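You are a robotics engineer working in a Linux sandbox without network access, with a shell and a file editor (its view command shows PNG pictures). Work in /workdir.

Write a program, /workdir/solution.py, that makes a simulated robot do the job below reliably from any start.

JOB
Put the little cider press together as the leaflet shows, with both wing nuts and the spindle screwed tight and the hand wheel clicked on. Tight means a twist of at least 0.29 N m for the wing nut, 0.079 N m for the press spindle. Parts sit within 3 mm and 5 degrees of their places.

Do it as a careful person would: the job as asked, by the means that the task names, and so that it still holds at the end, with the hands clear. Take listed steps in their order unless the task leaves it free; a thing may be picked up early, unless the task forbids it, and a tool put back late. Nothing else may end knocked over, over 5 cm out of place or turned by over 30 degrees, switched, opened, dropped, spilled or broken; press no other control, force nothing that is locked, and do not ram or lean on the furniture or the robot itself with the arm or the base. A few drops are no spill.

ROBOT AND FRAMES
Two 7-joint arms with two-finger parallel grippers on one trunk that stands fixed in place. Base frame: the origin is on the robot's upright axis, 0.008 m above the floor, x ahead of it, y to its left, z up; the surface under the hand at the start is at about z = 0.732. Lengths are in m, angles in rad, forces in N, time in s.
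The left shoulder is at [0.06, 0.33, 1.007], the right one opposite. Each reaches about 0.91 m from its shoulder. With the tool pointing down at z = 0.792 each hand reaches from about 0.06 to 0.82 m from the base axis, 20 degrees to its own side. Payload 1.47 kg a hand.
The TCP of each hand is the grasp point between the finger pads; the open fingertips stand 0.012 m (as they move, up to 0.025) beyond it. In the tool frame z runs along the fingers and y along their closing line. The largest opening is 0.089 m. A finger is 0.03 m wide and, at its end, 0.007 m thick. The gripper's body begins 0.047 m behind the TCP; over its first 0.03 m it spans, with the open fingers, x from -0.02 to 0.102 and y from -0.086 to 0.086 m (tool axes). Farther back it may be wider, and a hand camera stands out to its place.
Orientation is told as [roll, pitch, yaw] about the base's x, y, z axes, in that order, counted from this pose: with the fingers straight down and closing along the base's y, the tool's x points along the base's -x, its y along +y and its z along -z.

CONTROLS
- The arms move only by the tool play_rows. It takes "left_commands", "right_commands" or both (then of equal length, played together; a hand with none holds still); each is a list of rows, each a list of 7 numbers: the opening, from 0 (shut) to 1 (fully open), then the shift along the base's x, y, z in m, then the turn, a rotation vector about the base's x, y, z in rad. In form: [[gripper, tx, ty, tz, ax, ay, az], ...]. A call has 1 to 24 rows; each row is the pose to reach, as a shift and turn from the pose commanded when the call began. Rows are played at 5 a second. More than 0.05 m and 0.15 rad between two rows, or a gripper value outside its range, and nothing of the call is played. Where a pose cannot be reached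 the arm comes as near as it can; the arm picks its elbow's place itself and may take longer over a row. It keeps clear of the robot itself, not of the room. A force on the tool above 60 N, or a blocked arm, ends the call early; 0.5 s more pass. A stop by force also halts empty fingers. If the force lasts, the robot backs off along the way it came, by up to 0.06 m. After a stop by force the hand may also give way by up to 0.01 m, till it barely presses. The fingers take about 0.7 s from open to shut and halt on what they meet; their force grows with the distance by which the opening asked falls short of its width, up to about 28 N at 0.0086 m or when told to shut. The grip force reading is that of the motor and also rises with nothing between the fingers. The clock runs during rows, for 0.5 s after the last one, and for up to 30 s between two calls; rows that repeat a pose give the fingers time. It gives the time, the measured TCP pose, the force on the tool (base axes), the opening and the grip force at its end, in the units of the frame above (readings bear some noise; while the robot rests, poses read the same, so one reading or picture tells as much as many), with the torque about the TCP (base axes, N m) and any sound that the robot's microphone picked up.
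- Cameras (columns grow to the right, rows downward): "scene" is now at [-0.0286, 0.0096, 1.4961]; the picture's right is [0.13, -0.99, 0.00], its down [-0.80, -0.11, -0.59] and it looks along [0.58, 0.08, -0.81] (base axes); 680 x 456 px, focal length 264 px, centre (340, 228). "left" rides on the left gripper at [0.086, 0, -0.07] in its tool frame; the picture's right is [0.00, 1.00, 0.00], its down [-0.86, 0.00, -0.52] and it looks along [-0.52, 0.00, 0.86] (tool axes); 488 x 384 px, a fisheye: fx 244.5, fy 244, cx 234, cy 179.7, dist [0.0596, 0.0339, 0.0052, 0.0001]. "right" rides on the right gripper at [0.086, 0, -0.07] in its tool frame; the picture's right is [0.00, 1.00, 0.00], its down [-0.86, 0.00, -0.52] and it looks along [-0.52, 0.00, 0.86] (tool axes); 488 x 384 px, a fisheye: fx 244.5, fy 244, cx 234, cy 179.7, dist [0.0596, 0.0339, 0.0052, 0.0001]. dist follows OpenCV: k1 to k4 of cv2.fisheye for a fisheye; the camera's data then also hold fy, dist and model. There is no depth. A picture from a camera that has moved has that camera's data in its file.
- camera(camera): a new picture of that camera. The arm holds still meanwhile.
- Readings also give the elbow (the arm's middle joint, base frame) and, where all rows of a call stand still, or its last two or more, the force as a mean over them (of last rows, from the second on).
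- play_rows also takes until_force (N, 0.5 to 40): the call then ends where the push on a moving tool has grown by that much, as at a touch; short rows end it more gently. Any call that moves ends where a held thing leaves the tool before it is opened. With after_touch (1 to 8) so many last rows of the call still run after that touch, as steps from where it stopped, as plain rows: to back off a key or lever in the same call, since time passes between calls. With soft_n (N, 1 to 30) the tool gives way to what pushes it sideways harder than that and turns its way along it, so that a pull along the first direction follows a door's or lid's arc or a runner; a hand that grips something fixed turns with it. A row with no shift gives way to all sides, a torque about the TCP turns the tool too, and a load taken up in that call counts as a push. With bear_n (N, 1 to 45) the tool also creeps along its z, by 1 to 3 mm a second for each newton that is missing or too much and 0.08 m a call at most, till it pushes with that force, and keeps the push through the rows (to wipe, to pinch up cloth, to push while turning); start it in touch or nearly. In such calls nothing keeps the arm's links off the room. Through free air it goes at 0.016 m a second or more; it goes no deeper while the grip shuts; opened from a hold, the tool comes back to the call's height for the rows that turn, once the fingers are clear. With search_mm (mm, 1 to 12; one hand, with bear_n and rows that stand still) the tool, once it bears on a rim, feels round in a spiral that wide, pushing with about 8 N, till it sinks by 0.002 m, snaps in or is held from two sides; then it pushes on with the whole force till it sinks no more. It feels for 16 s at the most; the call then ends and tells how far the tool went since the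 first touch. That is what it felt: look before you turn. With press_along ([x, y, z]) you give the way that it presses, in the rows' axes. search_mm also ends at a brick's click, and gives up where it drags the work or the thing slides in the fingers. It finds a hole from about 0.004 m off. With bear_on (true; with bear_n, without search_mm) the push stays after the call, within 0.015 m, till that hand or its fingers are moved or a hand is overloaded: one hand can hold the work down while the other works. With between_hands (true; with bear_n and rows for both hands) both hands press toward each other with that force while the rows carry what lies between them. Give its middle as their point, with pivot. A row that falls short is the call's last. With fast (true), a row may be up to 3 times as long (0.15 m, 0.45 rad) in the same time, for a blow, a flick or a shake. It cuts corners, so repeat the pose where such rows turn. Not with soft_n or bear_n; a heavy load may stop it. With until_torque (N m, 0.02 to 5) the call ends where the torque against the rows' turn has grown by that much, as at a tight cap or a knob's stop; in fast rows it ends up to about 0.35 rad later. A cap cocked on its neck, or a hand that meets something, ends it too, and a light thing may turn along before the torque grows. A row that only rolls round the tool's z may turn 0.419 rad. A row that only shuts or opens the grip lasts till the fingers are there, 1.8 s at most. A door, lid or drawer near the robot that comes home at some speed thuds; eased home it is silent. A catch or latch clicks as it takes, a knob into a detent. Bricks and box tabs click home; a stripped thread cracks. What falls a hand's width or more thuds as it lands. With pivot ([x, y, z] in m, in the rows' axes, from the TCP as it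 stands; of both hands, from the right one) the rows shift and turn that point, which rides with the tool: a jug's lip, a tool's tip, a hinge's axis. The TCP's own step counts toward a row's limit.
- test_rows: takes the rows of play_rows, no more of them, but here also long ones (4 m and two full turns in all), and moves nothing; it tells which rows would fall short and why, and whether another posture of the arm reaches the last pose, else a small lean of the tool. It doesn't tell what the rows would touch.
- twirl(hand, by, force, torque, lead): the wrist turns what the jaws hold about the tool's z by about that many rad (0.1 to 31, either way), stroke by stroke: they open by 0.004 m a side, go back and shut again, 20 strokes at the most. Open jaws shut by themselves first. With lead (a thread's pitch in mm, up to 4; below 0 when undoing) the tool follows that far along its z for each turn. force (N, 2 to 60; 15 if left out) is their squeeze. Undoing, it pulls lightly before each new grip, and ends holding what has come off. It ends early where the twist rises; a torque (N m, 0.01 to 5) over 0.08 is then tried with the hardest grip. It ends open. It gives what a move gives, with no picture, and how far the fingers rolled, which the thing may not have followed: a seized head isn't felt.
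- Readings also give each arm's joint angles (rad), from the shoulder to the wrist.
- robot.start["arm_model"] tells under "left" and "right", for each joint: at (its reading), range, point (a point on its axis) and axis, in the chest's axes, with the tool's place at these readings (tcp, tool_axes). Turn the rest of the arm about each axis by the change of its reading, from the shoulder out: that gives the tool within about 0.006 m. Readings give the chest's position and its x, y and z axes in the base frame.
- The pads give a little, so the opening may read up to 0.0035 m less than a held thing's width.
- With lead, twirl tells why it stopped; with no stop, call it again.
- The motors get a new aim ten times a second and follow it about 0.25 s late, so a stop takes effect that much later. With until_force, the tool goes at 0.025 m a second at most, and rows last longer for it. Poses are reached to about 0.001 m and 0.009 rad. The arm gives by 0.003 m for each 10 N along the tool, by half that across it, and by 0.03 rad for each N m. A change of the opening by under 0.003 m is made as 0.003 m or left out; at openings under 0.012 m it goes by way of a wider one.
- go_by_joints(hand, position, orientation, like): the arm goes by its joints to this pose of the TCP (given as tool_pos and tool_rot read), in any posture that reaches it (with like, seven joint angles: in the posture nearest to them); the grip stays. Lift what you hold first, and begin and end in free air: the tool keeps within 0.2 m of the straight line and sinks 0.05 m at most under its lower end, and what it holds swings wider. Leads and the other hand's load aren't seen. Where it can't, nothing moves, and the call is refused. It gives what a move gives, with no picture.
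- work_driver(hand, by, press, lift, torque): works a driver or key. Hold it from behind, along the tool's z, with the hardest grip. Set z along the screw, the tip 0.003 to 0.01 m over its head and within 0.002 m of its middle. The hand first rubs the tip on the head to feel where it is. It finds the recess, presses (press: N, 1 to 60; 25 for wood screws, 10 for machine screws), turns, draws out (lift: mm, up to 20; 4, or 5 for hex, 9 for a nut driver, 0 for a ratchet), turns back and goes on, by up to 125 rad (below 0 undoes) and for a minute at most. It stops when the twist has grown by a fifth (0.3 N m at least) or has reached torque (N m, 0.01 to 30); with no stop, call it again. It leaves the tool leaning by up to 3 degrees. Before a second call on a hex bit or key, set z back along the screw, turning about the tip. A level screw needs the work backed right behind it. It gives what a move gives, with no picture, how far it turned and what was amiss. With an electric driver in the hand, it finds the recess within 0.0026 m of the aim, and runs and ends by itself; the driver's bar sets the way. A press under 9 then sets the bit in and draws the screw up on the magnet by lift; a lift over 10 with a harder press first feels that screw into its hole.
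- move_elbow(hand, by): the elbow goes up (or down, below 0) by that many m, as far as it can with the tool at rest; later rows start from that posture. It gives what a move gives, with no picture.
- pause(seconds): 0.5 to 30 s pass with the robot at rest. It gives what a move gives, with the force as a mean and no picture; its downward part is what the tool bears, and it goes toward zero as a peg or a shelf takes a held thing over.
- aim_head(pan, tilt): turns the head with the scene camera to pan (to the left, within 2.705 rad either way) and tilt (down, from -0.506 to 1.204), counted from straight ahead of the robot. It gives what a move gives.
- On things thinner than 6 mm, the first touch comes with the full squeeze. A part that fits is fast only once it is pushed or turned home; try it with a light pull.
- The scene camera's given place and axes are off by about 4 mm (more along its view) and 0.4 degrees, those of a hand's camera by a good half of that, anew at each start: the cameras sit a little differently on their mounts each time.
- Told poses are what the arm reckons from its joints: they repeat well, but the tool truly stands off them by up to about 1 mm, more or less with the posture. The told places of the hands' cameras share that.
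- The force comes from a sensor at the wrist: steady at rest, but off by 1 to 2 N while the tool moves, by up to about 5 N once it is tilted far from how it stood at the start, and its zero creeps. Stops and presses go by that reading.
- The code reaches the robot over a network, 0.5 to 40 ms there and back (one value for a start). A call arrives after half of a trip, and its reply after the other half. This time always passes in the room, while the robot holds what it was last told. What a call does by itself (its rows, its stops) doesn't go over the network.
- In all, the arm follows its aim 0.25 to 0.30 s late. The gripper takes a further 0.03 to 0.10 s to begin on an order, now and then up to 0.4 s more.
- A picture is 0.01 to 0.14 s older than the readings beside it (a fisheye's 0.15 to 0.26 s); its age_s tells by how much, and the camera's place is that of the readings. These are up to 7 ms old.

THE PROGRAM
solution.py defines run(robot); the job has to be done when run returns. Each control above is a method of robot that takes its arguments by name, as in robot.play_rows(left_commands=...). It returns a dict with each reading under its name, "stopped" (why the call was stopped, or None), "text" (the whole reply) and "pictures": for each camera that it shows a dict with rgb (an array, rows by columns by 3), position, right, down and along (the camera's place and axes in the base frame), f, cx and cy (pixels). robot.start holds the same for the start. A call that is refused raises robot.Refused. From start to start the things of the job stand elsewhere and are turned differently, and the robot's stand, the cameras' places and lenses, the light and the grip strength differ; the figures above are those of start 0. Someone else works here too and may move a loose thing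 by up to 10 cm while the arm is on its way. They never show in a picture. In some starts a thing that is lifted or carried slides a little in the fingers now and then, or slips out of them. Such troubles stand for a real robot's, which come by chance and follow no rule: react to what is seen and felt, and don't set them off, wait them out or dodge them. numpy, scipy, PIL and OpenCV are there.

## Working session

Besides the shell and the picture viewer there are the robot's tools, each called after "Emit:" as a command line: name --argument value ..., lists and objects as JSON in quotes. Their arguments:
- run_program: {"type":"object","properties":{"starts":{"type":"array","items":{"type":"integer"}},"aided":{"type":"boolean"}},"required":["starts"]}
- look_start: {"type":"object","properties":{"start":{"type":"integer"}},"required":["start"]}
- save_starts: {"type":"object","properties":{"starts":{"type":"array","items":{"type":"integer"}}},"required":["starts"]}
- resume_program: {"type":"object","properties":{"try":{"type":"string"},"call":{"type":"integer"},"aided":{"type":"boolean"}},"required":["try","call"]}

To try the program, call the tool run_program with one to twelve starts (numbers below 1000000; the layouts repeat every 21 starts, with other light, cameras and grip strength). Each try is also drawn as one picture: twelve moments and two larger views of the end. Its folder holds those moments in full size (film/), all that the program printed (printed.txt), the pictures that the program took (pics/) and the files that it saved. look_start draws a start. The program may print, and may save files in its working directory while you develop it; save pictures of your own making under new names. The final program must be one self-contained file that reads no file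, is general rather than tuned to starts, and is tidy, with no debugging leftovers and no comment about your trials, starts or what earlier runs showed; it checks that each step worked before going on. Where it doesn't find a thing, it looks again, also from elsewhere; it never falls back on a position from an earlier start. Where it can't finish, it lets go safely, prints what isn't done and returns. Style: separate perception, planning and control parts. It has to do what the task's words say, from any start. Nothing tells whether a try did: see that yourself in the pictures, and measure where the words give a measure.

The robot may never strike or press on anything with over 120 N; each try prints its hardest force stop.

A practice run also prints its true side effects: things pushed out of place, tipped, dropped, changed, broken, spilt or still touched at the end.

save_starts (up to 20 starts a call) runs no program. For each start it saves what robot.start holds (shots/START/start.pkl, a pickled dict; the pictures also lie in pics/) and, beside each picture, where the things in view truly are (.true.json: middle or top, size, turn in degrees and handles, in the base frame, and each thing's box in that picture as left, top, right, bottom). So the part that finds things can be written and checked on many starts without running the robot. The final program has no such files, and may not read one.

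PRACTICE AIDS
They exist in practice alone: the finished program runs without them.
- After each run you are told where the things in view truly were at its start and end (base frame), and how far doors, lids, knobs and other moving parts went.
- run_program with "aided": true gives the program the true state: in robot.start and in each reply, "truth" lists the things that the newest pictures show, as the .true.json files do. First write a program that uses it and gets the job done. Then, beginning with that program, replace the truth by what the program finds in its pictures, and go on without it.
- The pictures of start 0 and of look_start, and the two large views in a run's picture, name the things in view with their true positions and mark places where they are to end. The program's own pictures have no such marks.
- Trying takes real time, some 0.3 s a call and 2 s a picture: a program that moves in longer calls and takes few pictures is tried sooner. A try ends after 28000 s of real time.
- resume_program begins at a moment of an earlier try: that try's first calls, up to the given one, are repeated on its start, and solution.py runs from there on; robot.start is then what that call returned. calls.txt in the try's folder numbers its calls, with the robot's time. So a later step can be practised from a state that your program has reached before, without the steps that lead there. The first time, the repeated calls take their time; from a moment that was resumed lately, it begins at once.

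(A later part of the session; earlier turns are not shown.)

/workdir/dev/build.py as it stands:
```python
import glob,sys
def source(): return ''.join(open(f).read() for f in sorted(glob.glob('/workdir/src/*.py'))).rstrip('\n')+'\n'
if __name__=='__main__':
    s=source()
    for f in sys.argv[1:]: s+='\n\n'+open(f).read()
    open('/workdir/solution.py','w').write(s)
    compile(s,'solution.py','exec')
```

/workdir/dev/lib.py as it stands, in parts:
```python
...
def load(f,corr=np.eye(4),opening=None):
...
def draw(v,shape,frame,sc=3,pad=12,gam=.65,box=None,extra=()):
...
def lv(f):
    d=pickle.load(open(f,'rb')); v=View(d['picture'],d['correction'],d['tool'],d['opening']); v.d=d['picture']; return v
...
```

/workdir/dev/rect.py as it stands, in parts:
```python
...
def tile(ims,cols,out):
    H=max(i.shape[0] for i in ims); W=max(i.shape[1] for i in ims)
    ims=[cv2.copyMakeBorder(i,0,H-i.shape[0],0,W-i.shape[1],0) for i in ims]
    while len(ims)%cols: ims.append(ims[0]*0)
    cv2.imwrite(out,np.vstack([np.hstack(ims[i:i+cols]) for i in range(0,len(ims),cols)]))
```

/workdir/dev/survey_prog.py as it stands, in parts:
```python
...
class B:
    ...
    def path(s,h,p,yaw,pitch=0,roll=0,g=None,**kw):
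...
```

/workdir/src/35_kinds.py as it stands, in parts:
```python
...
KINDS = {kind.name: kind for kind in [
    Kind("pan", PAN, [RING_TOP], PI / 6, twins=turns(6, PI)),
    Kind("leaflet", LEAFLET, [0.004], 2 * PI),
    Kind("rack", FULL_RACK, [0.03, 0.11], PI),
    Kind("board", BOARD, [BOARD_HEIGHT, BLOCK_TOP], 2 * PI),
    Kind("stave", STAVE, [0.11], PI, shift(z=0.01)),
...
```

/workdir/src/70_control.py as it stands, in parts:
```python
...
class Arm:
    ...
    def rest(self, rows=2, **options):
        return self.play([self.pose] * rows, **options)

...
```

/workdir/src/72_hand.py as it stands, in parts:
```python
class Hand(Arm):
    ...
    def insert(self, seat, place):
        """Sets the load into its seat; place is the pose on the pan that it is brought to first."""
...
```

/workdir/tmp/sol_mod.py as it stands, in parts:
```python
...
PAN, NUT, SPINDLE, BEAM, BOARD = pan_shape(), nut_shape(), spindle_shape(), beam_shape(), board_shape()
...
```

Emit:
run_program --starts '[0,1,5]' --aided true

```text
start 0: the program crashed; ended at 272 s after 110 calls; force stops 0; side effects: none; picture: runs/021_start0/film.png
truly, at the start (base frame, m): press pan middle [0.57, 0.1, 0.838], turned -85.0 degrees; oak stave middle [0.651, 0.557, 0.792], turned -95.0 degrees; oak stave middle [0.707, 0.552, 0.792], turned -95.0 degrees; oak stave middle [0.647, 0.515, 0.792], turned -95.0 degrees; oak stave middle [0.703, 0.51, 0.792], turned -95.0 degrees; oak stave middle [0.644, 0.473, 0.792], turned -95.0 degrees; oak stave middle [0.699, 0.468, 0.792], turned -95.0 degrees; oak stave middle [0.64, 0.432, 0.792], turned -95.0 degrees; oak stave middle [0.696, 0.426, 0.792], turned -95.0 degrees; oak stave middle [0.636, 0.39, 0.792],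 turned -95.0 degrees; oak stave middle [0.692, 0.385, 0.792], turned -95.0 degrees; oak stave middle [0.632, 0.348, 0.792], turned -95.0 degrees; oak stave middle [0.688, 0.343, 0.792], turned -95.0 degrees; drain plate middle [0.441, 0.566, 0.742], turned 25.0 degrees; basket hoop middle [0.328, 0.343, 0.742], turned 34.0 degrees; press ram middle [0.634, -0.101, 0.791], turned -87.0 degrees
truly, at the end (base frame, m): press pan middle [0.512, 0.064, 0.838], turned -85.0 degrees; oak stave middle [0.651, 0.557, 0.792], turned -95.0 degrees; oak stave middle [0.707, 0.552, 0.792], turned -95.0 degrees; oak stave middle [0.647, 0.515, 0.792], turned -95.0 degrees; oak stave middle [0.703, 0.51, 0.792], turned -95.0 degrees; oak stave middle [0.644, 0.473, 0.792], turned -95.0 degrees; oak stave middle [0.699, 0.468, 0.792], turned -95.0 degrees; oak stave middle [0.64, 0.432, 0.792], turned -95.0 degrees; oak stave middle [0.696, 0.426, 0.792], turned -95.0 degrees; oak stave middle [0.636, 0.39, 0.792], turned -95.0 degrees; oak stave middle [0.692, 0.385, 0.792], turned -95.0 degrees; oak stave middle [0.632, 0.348, 0.792], turned -95.0 degrees; oak stave middle [0.688, 0.343, 0.792], turned -95.0 degrees; drain plate middle [0.441, 0.566, 0.742], turned 25.0 degrees; basket hoop middle [0.328, 0.343, 0.742], turned 34.0 degrees; press ram middle [0.634, -0.101, 0.791], turned -87.0 degrees
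14.4  733.1] d [ 0.2 -0.5  0.4] [0. 0. 0.]
   #62 lower 5N left -0.2 dxy [ 0.2 -0.1] F [0.3 0.4 0.2]
   #63 shut 30.0 F [-0.1  0.   0.3] tilt 8
   fit_held  v0066r sup 0.71 n 99 at [-3.9 -0.3 26.5] d [-0.3 -0.3 -0.8] [-0.  -0.1  0. ]
   fit_press  v0066r sup 0.79 n 310 at [521.9  64.  731.1] d [-1.6 -1.3 -0.2] [0.  0.  0.2]
   #68 lower 5N left 2.5 dxy [0.6 0.1] F [ 0.4  0.6 -2.1]
   fit_seated  v0071r sup 0.67 n 164 at [522.3  64.5 913.6] d [-0.2  0.4 -0. ] [ 0.3 -0.   0. ]
top 0.19947641927499293
== nut # [71]
   fit_closely nut v0075r v0077r sup 0.48 n 276 at [ 606.4 -211.4  750.2] d [-1.8 -3.4 -0.5] [-4.8 -1.7 -1.4]
   fit_resting nut v0082r sup 0.62 n 97 at [ 606.9 -209.7  750.2] d [ 0.4  1.7 -0. ] [0.7 1.9 0.1]
   #85 lower 5N left -0.1 dxy [0.2 0.3] F [0.3 0.6 0.3]
   #86 shut 22.8 F [-0.1  0.6  0.3] tilt 0
   fit_held  v0091r sup 0.72 n 95 at [-0.2 11.7 18.2] d [ 0.  -0.2  1.2] [ 0.  -0.5 -0.1]
   #92 lower 3N left 0.7 dxy [0.7 0.2] F [-0.5  0.7  0.6]
   fit_closely nut v0098r v0102r sup 0.72 n 273 at [ 483.9 -359.3  740.7] d [ 3.3  0.4 -0.2] [ 1.4 16.5 -0.2]
   fit_resting nut v0106r sup 0.78 n 139 at [ 483.8 -359.9  740.8] d [-0.1 -0.6  0.1] [-1.5  0.3 -0.1]
   #108 lower 5N left 0.4 dxy [ 0.1 -0.1] F [-0.9 -0.2  0.8]
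   #109 shut 44.7 F [-1.   0.1  0.6] tilt 26
   #110 r ! stopped in row 3 (right hand): the held thing left the tool; the commanded pose is now the measured one
Traceback (most recent call last):
  File "solution.py", line 1736, in run
    print('== nut #',_count); job.mount(seat); th=L.mounted[-1]; screw(job,job.side_of((L.pan@th.frame)[:3,3]),th,.018,.058,.15,limit,top)
                              ~~~~~~~~~^^^^^^
  File "solution.py", line 1616, in mount
    hand.pick(thing, plan.number)
    ~~~~~~~~~^^^^^^^^^^^^^^^^^^^^
  File "solution.py", line 1455, in pick
    self.rise(HOVER - 0.01)
    ~~~~~~~~~^^^^^^^^^^^^^^
  File "solution.py", line 1413, in rise
    self.play(straight(self.pose, raised(self.pose, height), step) + [raised(self.pose, height)])
    ~~~~~~~~~^^^^^^^^^^^^^^^^^^^^^^^^^^^^^^^^^^^^^^^^^^^^^^^^^^^^^^^^^^^^^^^^^^^^^^^^^^^^^^^^^^^^
  File "solution.py", line 1383, in play
    raise Trouble(f"the {thing.name} has slipped out of the fingers")
<run_path>.Trouble: the nut has slipped out of the fingers

start 1: the program crashed; ended at 486 s after 229 calls; force stops 0; side effects: press nut is still touched; picture: runs/021_start1/film.png
truly, at the start (base frame, m): press pan middle [0.608, 0.008, 0.842], turned -87.0 degrees; oak stave middle [0.661, 0.412, 0.796], turned -82.0 degrees; oak stave middle [0.716, 0.42, 0.796], turned -82.0 degrees; oak stave middle [0.667, 0.371, 0.796], turned -82.0 degrees; oak stave middle [0.722, 0.379, 0.796], turned -82.0 degrees; oak stave middle [0.673, 0.329, 0.796], turned -82.0 degrees; oak stave middle [0.728, 0.337, 0.796], turned -82.0 degrees; oak stave middle [0.679, 0.288, 0.796], turned -82.0 degrees; oak stave middle [0.734, 0.296, 0.796], turned -82.0 degrees; oak stave middle [0.685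, 0.246, 0.796], turned -82.0 degrees; oak stave middle [0.74, 0.254, 0.796], turned -82.0 degrees; oak stave middle [0.69, 0.205, 0.796], turned -82.0 degrees; oak stave middle [0.746, 0.212, 0.796], turned -82.0 degrees; drain plate middle [0.493, 0.432, 0.746], turned 124.0 degrees; basket hoop middle [0.541, 0.261, 0.746], turned -85.0 degrees; press ram middle [0.635, -0.191, 0.795], turned -93.0 degrees
truly, at the end (base frame, m): press pan middle [0.493, 0.017, 0.842], turned -89.0 degrees; oak stave middle [0.661, 0.412, 0.796], turned -82.0 degrees; oak stave middle [0.716, 0.42, 0.796], turned -82.0 degrees; oak stave middle [0.667, 0.371, 0.796], turned -82.0 degrees; oak stave middle [0.722, 0.379, 0.796], turned -82.0 degrees; oak stave middle [0.673, 0.329, 0.796], turned -82.0 degrees; oak stave middle [0.728, 0.337, 0.796], turned -82.0 degrees; oak stave middle [0.679, 0.288, 0.796], turned -82.0 degrees; oak stave middle [0.734, 0.296, 0.796], turned -82.0 degrees; oak stave middle [0.685, 0.246, 0.796], turned -82.0 degrees; oak stave middle [0.74, 0.254, 0.796], turned -82.0 degrees; oak stave middle [0.69, 0.205, 0.796], turned -82.0 degrees; oak stave middle [0.746, 0.212, 0.796], turned -82.0 degrees; drain plate middle [0.493, 0.432, 0.746], turned 124.0 degrees; basket hoop middle [0.541, 0.261, 0.746], turned -85.0 degrees; press ram middle [0.635, -0.191, 0.795], turned -93.0 degrees
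T [ 4. -9.  4.] w 17.9 gf 27.8
   #216 shut 17.9 F [-1.5  1.6 -0.1] tilt 0
stroke -3.15 roll -1.11 t0 0.00 #217  p [503.3 122.2 963.1] F [-0.5  4.2  0.9] T [-3. -8.  3.] w 17.9 gf 27.4
   #220 shut 17.9 F [ 0.4 -0.4  0. ] tilt 0
stroke -3.14 roll -1.11 t0 -0.01 #221  p [503.1 122.2 963. ] F [1.  3.  1.2] T [-2. -8.  3.] w 17.9 gf 27.8
   #224 shut 17.9 F [-0.1  0.3 -0.1] tilt 0
stroke -3.15 roll -1.13 t0 0.00 #225  p [502.9 121.9 963.2] F [2.4 3.4 0.2] T [  1. -21.   0.] w 17.9 gf 27.7
   #228 shut 17.9 F [ 0.8 -0.4 -0.3] tilt 0
Traceback (most recent call last):
  File "solution.py", line 1316, in call
    reply = getattr(self.robot, control)(**arguments)
Refused: row 1 steps farther than a row can; nothing moved

The above exception was the direct cause of the following exception:

Traceback (most recent call last):
  File "solution.py", line 1736, in run
    print('== nut #',_count); job.mount(seat); th=L.mounted[-1]; screw(job,job.side_of((L.pan@th.frame)[:3,3]),th,.018,.058,.15,limit,top)
                                                                 ~~~~~^^^^^^^^^^^^^^^^^^^^^^^^^^^^^^^^^^^^^^^^^^^^^^^^^^^^^^^^^^^^^^^^^^^^
  File "solution.py", line 1718, in screw
    h.grip(0); t0=h.torque[2]; r,d=spin(h,c,-min(PI,3.0-sense*h.roll),-.0013,until_torque=stop); print('stroke %.2f roll %.2f t0 %.2f'%(d,h.roll,t0),end=' '); say(h)
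                                   ~~~~^^^^^^^^^^^^^^^^^^^^^^^^^^^^^^^^^^^^^^^^^^^^^^^^^^^^^^^^
  File "solution.py", line 1710, in spin
    r=h.play(P+P[-1:]*hold,**k); return r,wrap(yawof(h)-y-by)+by
  File "solution.py", line 1378, in play
    reply = super().play(poses, **options)
  File "solution.py", line 1329, in play
    reply = self.call("play_rows", **{f"{self.side}_commands": rows}, **options)
  File "solution.py", line 1641, in _dbg_call
    try: r = _call(self, control, **a)
             ~~~~~^^^^^^^^^^^^^^^^^^^^
  File "solution.py", line 1318, in call
    raise Trouble(f"{control} was refused: {refusal}") from refusal
<run_path>.Trouble: play_rows was refused: row 1 steps farther than a row can; nothing moved

start 5: the program crashed; ended at 221 s after 89 calls; force stops 0; side effects: none; picture: runs/021_start5/film.png
truly, at the start (base frame, m): press pan middle [0.653, 0.019, 0.84], turned -82.0 degrees; oak stave middle [0.629, 0.418, 0.794], turned -67.0 degrees; oak stave middle [0.681, 0.44, 0.794], turned -67.0 degrees; oak stave middle [0.646, 0.379, 0.794], turned -67.0 degrees; oak stave middle [0.697, 0.401, 0.794], turned -67.0 degrees; oak stave middle [0.662, 0.34, 0.794], turned -67.0 degrees; oak stave middle [0.714, 0.362, 0.794], turned -67.0 degrees; oak stave middle [0.678, 0.302, 0.794], turned -67.0 degrees; oak stave middle [0.73, 0.323, 0.794], turned -67.0 degrees; oak stave middle [0.695, 0.263, 0.794], turned -67.0 degrees; oak stave middle [0.746, 0.285, 0.794], turned -67.0 degrees; oak stave middle [0.711, 0.224, 0.794], turned -67.0 degrees; oak stave middle [0.762, 0.246, 0.794], turned -67.0 degrees; drain plate middle [0.361, 0.418, 0.744], turned 26.0 degrees; basket hoop middle [0.393, 0.194,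 0.744], turned 97.0 degrees; press ram middle [0.717, -0.175, 0.793], turned -80.0 degrees
truly, at the end (base frame, m): press pan middle [0.544, 0.039, 0.84], turned -82.0 degrees; oak stave middle [0.629, 0.418, 0.794], turned -67.0 degrees; oak stave middle [0.681, 0.44, 0.794], turned -67.0 degrees; oak stave middle [0.646, 0.379, 0.794], turned -67.0 degrees; oak stave middle [0.697, 0.401, 0.794], turned -67.0 degrees; oak stave middle [0.662, 0.34, 0.794], turned -67.0 degrees; oak stave middle [0.714, 0.362, 0.794], turned -67.0 degrees; oak stave middle [0.678, 0.302, 0.794], turned -67.0 degrees; oak stave middle [0.73, 0.323, 0.794], turned -67.0 degrees; oak stave middle [0.695, 0.263, 0.794], turned -67.0 degrees; oak stave middle [0.746, 0.285, 0.794], turned -67.0 degrees; oak stave middle [0.711, 0.224, 0.794], turned -67.0 degrees; oak stave middle [0.762, 0.246, 0.794], turned -67.0 degrees; drain plate middle [0.361, 0.418, 0.744], turned 26.0 degrees; basket hoop middle [0.393, 0.194, 0.744], turned 97.0 degrees; press ram middle [0.717, -0.175, 0.793], turned -80.0 degrees
awing the pan near t=41 real=80
   fit_pose  v0026r v0029r v0031r v0034r sup 0.60 n 2745 at [555.4  39.6 733.1] d [-2.1 -5.9 -0.1] [ 0.   0.  -0.6]
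   calibrate [-0.7 -0.1 -0.3 -2.1  4.4  1.1] 0.74
   fit_pose  v0026r v0029r v0031r v0034r sup 0.70 n 2740 at [555.5  39.5 733.8] d [ 0.1 -0.1  0.6] [0. 0. 0.]
   fit_pose  v0039l v0042l v0045l v0048l sup 0.58 n 2800 at [555.1  40.5 733.1] d [-0.4  1.  -0.7] [0.  0.  0.2]
   calibrate [-0.5 -0.   0.2 -3.4  2.9  0. ] 0.78
   fit_pose  v0039l v0042l v0045l v0048l sup 0.76 n 2799 at [554.9  40.5 733.9] d [-0.2 -0.   0.8] [0.  0.  0.1]
== #48 mounting the beam t=152 real=154
   fit_closely beam v0051r v0053r sup 0.67 n 440 at [ 477.8 -216.   734.7] d [-0.2 -1.4  0.8] [ 0.   0.  -0.1]
   fit_resting beam v0057r sup 0.69 n 161 at [ 478.1 -215.9  735.1] d [0.3 0.  0.5] [0. 0. 0.]
   #59 lower 5N left 0.2 dxy [ 0.3 -1.3] F [ 0.  -0.1  0.6]
   #61 shut 30.1 F [-1.   0.   0.7] tilt 0
   fit_held  v0064r sup 0.62 n 91 at [ 0.2 -0.3 24.5] d [ 0.8 -0.3 -0.7] [-0.   0.2 -0. ]
   fit_press  v0064r sup 0.73 n 306 at [555.9  38.5 733.3] d [ 1.  -2.  -0.6] [ 0.   0.  -0.3]
   #68 lower 5N left 20.4 dxy [-0.5  1. ] F [-0.7  1.5 -1.4]
   fit_held  v0071r sup 0.65 n 92 at [-0.2 -0.2 24.4] d [-0.5  0.1 -0.2] [ 0.  -0.4  0. ]
   fit_press  v0071r sup 0.72 n 303 at [555.5  39.5 733.5] d [-0.4  1.   0.3] [0.  0.  0.1]
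   #74 lower 5N left 2.5 dxy [-0.3  0. ] F [ 0.1  0.  -1.4]
   fit_seated  v0077r sup 0.60 n 156 at [555.3  39.2 915.9] d [ 0.1 -0.3 -0.2] [0.2 0.1 0.1]
top 0.19930882217232304
== nut # [77]
   fit_closely nut v0081r v0085r sup 0.41 n 284 at [ 631.2 -273.   742.8] d [ 0.7 -0.7  0.4] [ 4.2 -2.5  1.2]
   fit_resting nut v0089r sup 0.08 n 145 at [ 631.6 -272.8  742.8] d [ 0.4  0.3 -0. ] [-0.4  0.2 -0. ]
Traceback (most recent call last):
  File "solution.py", line 1736, in run
    print('== nut #',_count); job.mount(seat); th=L.mounted[-1]; screw(job,job.side_of((L.pan@th.frame)[:3,3]),th,.018,.058,.15,limit,top)
                              ~~~~~~~~~^^^^^^
  File "solution.py", line 1616, in mount
    hand.pick(thing, plan.number)
    ~~~~~~~~~^^^^^^^^^^^^^^^^^^^^
  File "solution.py", line 1441, in pick
    raise Trouble(f"the {thing.name} is not where it was")
<run_path>.Trouble: the nut is not where it was
```

```bash
cd /workdir && cut -c1-420 runs/021_start1/printed.txt | sed -n '/== nut/,$p' | grep -v "shut 17" | head -50; cat > tmp/v.py <<'EOF'
import sys; sys.path.insert(0,'/workdir/dev')
from lib import *
SH={k:v.shape for k,v in KINDS.items()}
def fits(run):
    f=open(f'/workdir/runs/{run}/fits.pk','rb'); out=[]
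    while True:
        try: out.append(pickle.load(f))
        except EOFError: return out
if __name__=='__main__':
    ims=[]
    for a in sys.argv[1:]:
        run,tag,*rest=a.split(':'); v=lv(f'/workdir/runs/{run}/{tag}.pkl'); fs=[f for f in fits(run) if tag in f[1]]
        if rest and rest[0]=='full' or not fs: ims.append(cv2.resize((255*(v.d['rgb'][...,::-1]/255.)**.65).astype(np.uint8),None,fx=1,fy=1)); continue
        f=fs[0]; name=f[2] or rest[0]; fr=v.tool@f[4] if f[0]=='fit_held' else f[4]
        ims.append(draw(v,SH[name],fr,420,int(rest[1]) if len(rest)>1 else 25))
    cv2.imwrite('/workdir/tmp/a.png',tile(ims,3))
EOF
cat dev/rect.py | sed -n '/def tile/,$p'; python3 tmp/v.py 021_start5:v0081r 021_start5:v0085r 021_start5:v0089r:full 021_start0:v0098r 021_start0:v0102r 021_start0:v0106r
```

```text
== nut # [71]
   fit_closely nut v0075r v0079r sup 0.67 n 277 at [ 764.9 -234.9  744.2] d [ 0.  -0.5 -1.1] [-1.3 -2.6 -0.1]
   fit_resting nut v0083r sup 0.63 n 136 at [ 764.8 -234.8  744.3] d [-0.   0.1  0.1] [ 0.2 -0.   0.3]
   #85 lower 5N left -0.3 dxy [0.4 0.1] F [-0.5  0.4 -0.2]
   #86 shut 46.1 F [-0.4  0.2  0. ] tilt 17
   fit_held  v0092r sup 0.63 n 123 at [-22.1   0.4  12.5] d [-0.1 -0.3  0.1] [0.  0.  0.1]
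   fit_press  v0092r sup 0.59 n 164 at [505.2  16.  734.9] d [ 1.1 -0.9 -0.3] [0.  0.  0.2]
   #96 lower 5N left 7.3 dxy [-0.  -0.9] F [-0.7  0.4  1. ]
   fit_held  v0099r sup 0.63 n 124 at [-22.4   0.2  12.7] d [-0.4 -0.2  0.2] [0.  0.3 0. ]
   fit_press  v0099r sup 0.55 n 169 at [505.2  16.  734.7] d [ 0.   0.  -0.3] [ 0.  0. -0.]
   #103 lower 5N left 7.2 dxy [-0.1 -0.5] F [-0.8  0.2  1.5]
   #104 r ! stopped in row 8 (right hand): it sank and bears again, or is held from two sides; the commanded pose is now the measured one
   fit_seated  v0107r sup 0.65 n 137 at [507.3 -86.6 940.3] d [-0.5  0.1  0.3] [-0.2 -0.2  0. ]
   fit_seated  v0109r sup 0.57 n 148 at [507.2 -86.8 940.1] d [-0.1 -0.2 -0.3] [-0.2 -0.  -0.2]
part [507.2 -86.8 940.1] x [-855. -519.   -2.] z [   4.  -10. 1000.] sup 0.57 n 148
   #110 lower 4N left 0.7 dxy [0.2 0.5] F [-0.4  0.5  0.3]
stroke -2.99 roll 2.97 t0 0.01 #112  p [506.9 -86.8 964. ] F [-1.   0.2  2.8] T [-7. -7.  4.] w 17.9 gf 27.8
stroke -3.14 roll 2.96 t0 0.03 #116  p [507.3 -86.7 963.4] F [-0.9  3.   1.1] T [-1. -3.  4.] w 17.9 gf 27.8
stroke -3.14 roll 2.97 t0 0.01 #120  p [507.5 -86.7 962.6] F [-0.1  0.9  0.3] T [-4. -4.  4.] w 17.9 gf 27.6
stroke -3.14 roll 2.96 t0 0.03 #124  p [507.  -86.8 963.2] F [-1.8 -0.5  2.8] T [ -7. -13.   6.] w 17.9 gf 27.9
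stroke -3.14 roll 2.97 t0 0.01 #128  p [507.1 -86.6 963.1] F [-1.   0.   2.6] T [-3. -8.  3.] w 17.9 gf 27.7
stroke -3.14 roll 2.96 t0 0.01 #132  p [507.3 -87.1 962.6] F [-0.7  0.2  0.3] T [  1. -13.   0.] w 17.9 gf 27.6
stroke -3.14 roll 2.96 t0 -0.01 #136  p [507.3 -86.6 963.5] F [-0.4 -0.4  2.9] T [-1. -3.  1.] w 17.9 gf 27.7
stroke -3.14 roll 2.96 t0 0.02 #140  p [507.6 -86.9 962.4] F [-0.1  0.2 -0.1] T [ 0. -4.  4.] w 17.9 gf 27.7
stroke -3.14 roll 2.97 t0 -0.01 #144  p [507.3 -87.  963. ] F [-0.5 -0.4  2.6] T [-1.  1.  3.] w 17.9 gf 28.1
stroke -3.15 roll 2.97 t0 0.01 #148  p [506.9 -86.7 963.5] F [-0.9  0.1  2.5] T [-4. -3.  0.] w 17.9 gf 28.1
stroke -3.15 roll 2.97 t0 -0.02 #152  p [506.9 -87.1 963.5] F [-0.8  0.1  2.7] T [-3. -4. -1.] w 17.9 gf 27.9
stroke -3.15 roll 2.96 t0 0.01 #156  p [507.2 -86.8 963.3] F [-0.4  0.2  0.1] T [-5. -6.  4.] w 17.9 gf 28.0
   #160 r ! stopped in row 4 (right hand): the torque grew by the amount asked; the commanded pose is now the measured one
stroke -0.76 roll 0.61 t0 0.02 #160  p [507.1 -86.9 963.4] F [-0.1  0.9  0.2] T [ -5.  -7. -15.] w 17.6 gf 27.8
   curve 0.06:-0.06 0.12:-0.08 0.18:-0.01 0.22:0.27 0.28:0.59
#168  p [506.7 -86.4 963.7] F [-3.5  2.7  1.3] T [-1. 21. 59.] w 17.3 gf 27.3
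#169  p [508.8 -88.4 964.1] F [-0.6 -0.2  0. ] T [ 2. -9.  0.] w 57.6 gf 0.1
   fit_seated  v0171r sup 0.28 n 152 at [507.1 -86.7 933.5] d [-0.1  0.1 -0.6] [-0.2 -0.   0.8]
part [507.1 -86.7 933.5] x [ 941. -338.    2.] z [  -0.    4. 1000.] sup 0.28 n 152
rel 0.19786460532350825
== nut # [171]
   fit_closely nut v0175r v0180r sup 0.67 n 276 at [ 768.4 -174.1  745.2] d [-0.1 -0.1  1.6] [ 1.8  0.7 -0.1]
   fit_resting nut v0184r sup 0.63 n 136 at [ 768.6 -174.   744.9] d [ 0.2  0.1 -0.3] [ 0.4  0.5 -0.6]
   #186 lower 5N left -0.6 dxy [0.6 0.5] F [-0.4  0.4 -0.3]
   #187 shut 46.1 F [-0.4  0.3 -0.2] tilt 34
   fit_held  v0192r sup 0.63 n 123 at [-25.7   0.3  12. ] d [-1.5  0.3  1.9] [ 0.   0.3 -0.3]
   fit_press  v0192r sup 0.59 n 122 at [503.3  16.8 734. ] d [-1.9  0.7 -0.6] [0.  0.  0.1]
   #196 lower 5N left 7.1 dxy [-0.5  0.1] F [0.5 0.  0.4]
   fit_held  v0199r sup 0.66 n 123 at [-26.1   0.5  12.6] d [-0.4  0.2  0.6] [ 0.   0.3 -0.2]
   fit_press  v0199r sup 0.59 n 136 at [503.4  16.4 733.9] d [ 0.1 -0.3 -0.1] [ 0.   0.  -0.1]
   #202 lower 5N left 7.0 dxy [0.2 0.4] F [-0.1  0.1  0.6]
   #203 r ! stopped in row 8 (right hand): it sank and bears again, or is held from two sides; the commanded pose is now the measured one
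   fit_seated  v0206r sup 0.62 n 119 at [504.2 119.6 938.6] d [-0.3  0.3 -1.2] [-0.   0.2  0.3]
   fit_seated  v0210l sup 0.62 n 145 at [502.1 120.6 939.4] d [-2.2  1.   0.7] [ 0.   0.1 -0. ]
def tile(ims,cols,out):
    H=max(i.shape[0] for i in ims); W=max(i.shape[1] for i in ims)
    ims=[cv2.copyMakeBorder(i,0,H-i.shape[0],0,W-i.shape[1],0) for i in ims]
    while len(ims)%cols: ims.append(ims[0]*0)
    cv2.imwrite(out,np.vstack([np.hstack(ims[i:i+cols]) for i in range(0,len(ims),cols)]))Traceback (most recent call last):
  File "/workdir/tmp/v.py", line 16, in <module>
    cv2.imwrite('/workdir/tmp/a.png',tile(ims,3))
                                     ~~~~^^^^^^^
TypeError: tile() missing 1 required positional argument: 'out'
```

View /workdir/tmp/a.png

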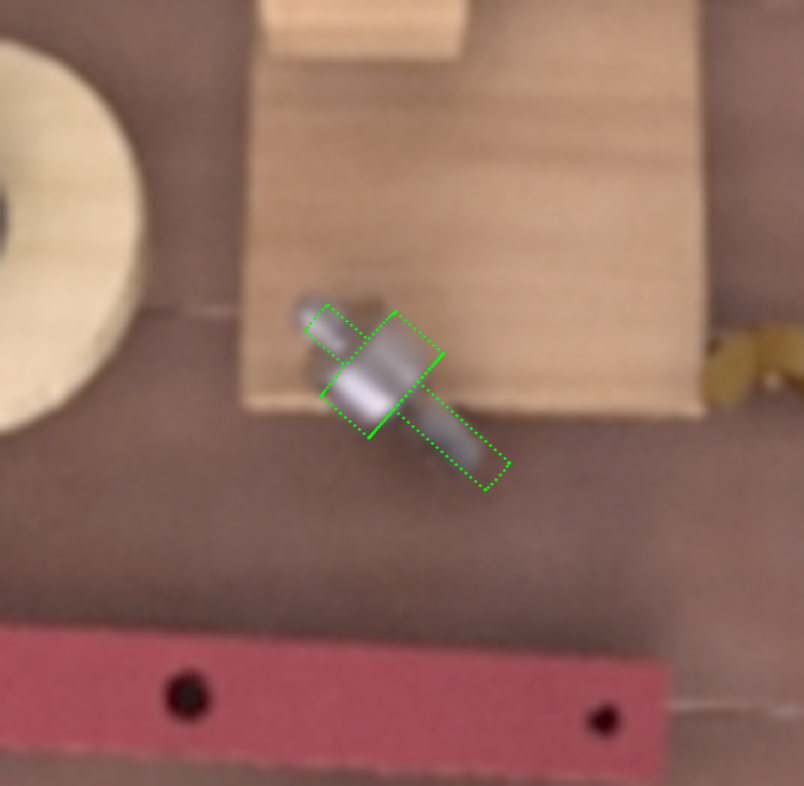

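```bash
cd /workdir && sed -i "s|cv2.imwrite('/workdir/tmp/a.png',tile(ims,3))|tile(ims,3,'/workdir/tmp/a.png')|" tmp/v.py && python3 tmp/v.py 021_start5:v0081r 021_start5:v0085r 021_start5:v0089r:full 021_start0:v0098r 021_start0:v0102r 021_start0:v0106r
```

```text
(no output)
```

View /workdir/tmp/a.png

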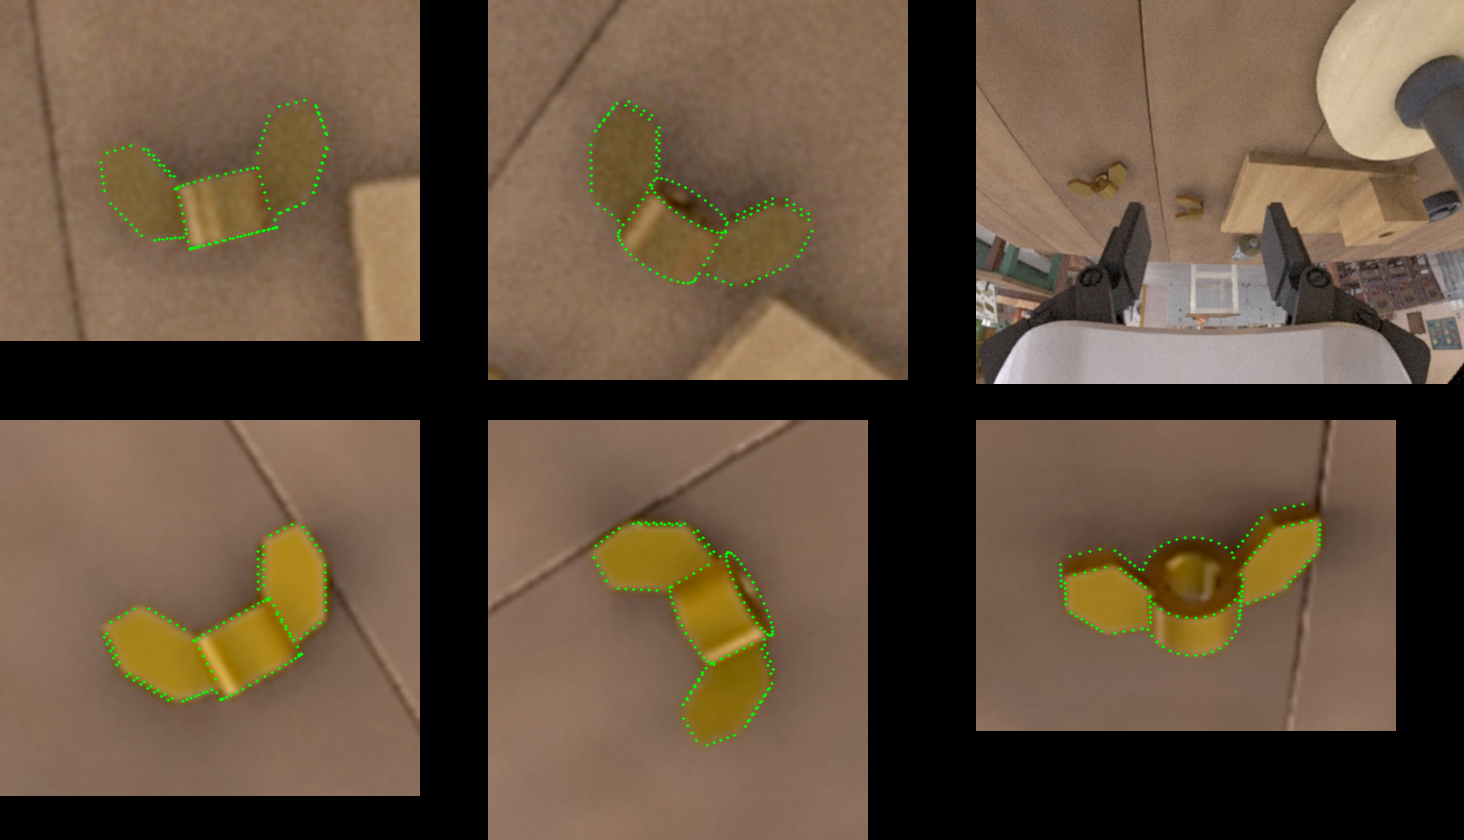

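```bash
cd /workdir && cat > tmp/t6.py <<'EOF'
import sys; sys.path.insert(0,'/workdir/tmp')
from v import *
run='021_start5'; fs=fits(run); f=[x for x in fs if x[0]=='fit_closely' and x[2]=='nut'][0]
ims=[draw(lv(f'runs/{run}/{t}.pkl'),NUT,f[4],2,box=[60,60,400,300]) for t in ('v0081r','v0085r','v0089r')]
tile(ims,3,'tmp/a.png')
for x in fs:
    if x[0]=='search': print(x[2],x[4][:3,3]*1000,x[5])
EOF
python3 tmp/t6.py; sed -n '/fit_seated  v0210l/,$p' runs/021_start1/printed.txt | grep stroke | cut -c1-120
```

```text
rack [696.17 333.52 733.25] 0.6575975196735687
board [ 778.17 -273.94  733.87] 0.686475355613238
hoop [392.74 195.13 733.96] 0.8359802533567213
ram [ 715.71 -174.9   733.47] 0.7298281789782171
plate [360.73 418.1  733.29] 0.8300998276999461
beam [ 478.   -214.59  733.89] 0.6507834802290213
wheel [ 906.93 -283.73  731.61] 0.7547249667405761
spindle [ 713.02 -419.51  747.55] 0.4564443348149576
nut [ 630.49 -272.27  742.37] 0.4246315766827322
nut [ 642.69 -336.19  742.98] 0.4249598808900172
stroke -3.14 roll -1.10 t0 0.00 #213  p [502.3 121.7 963. ] F [1.  2.5 0.5] T [ 4. -9.  4.] w 17.9 gf 27.8
stroke -3.15 roll -1.11 t0 0.00 #217  p [503.3 122.2 963.1] F [-0.5  4.2  0.9] T [-3. -8.  3.] w 17.9 gf 27.4
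stroke -3.14 roll -1.11 t0 -0.01 #221  p [503.1 122.2 963. ] F [1.  3.  1.2] T [-2. -8.  3.] w 17.9 gf 27.8
stroke -3.15 roll -1.13 t0 0.00 #225  p [502.9 121.9 963.2] F [2.4 3.4 0.2] T [  1. -21.   0.] w 17.9 gf 27.7
    h.grip(0); t0=h.torque[2]; r,d=spin(h,c,-min(PI,3.0-sense*h.roll),-.0013,until_torque=stop); print('stroke %.2f roll
```

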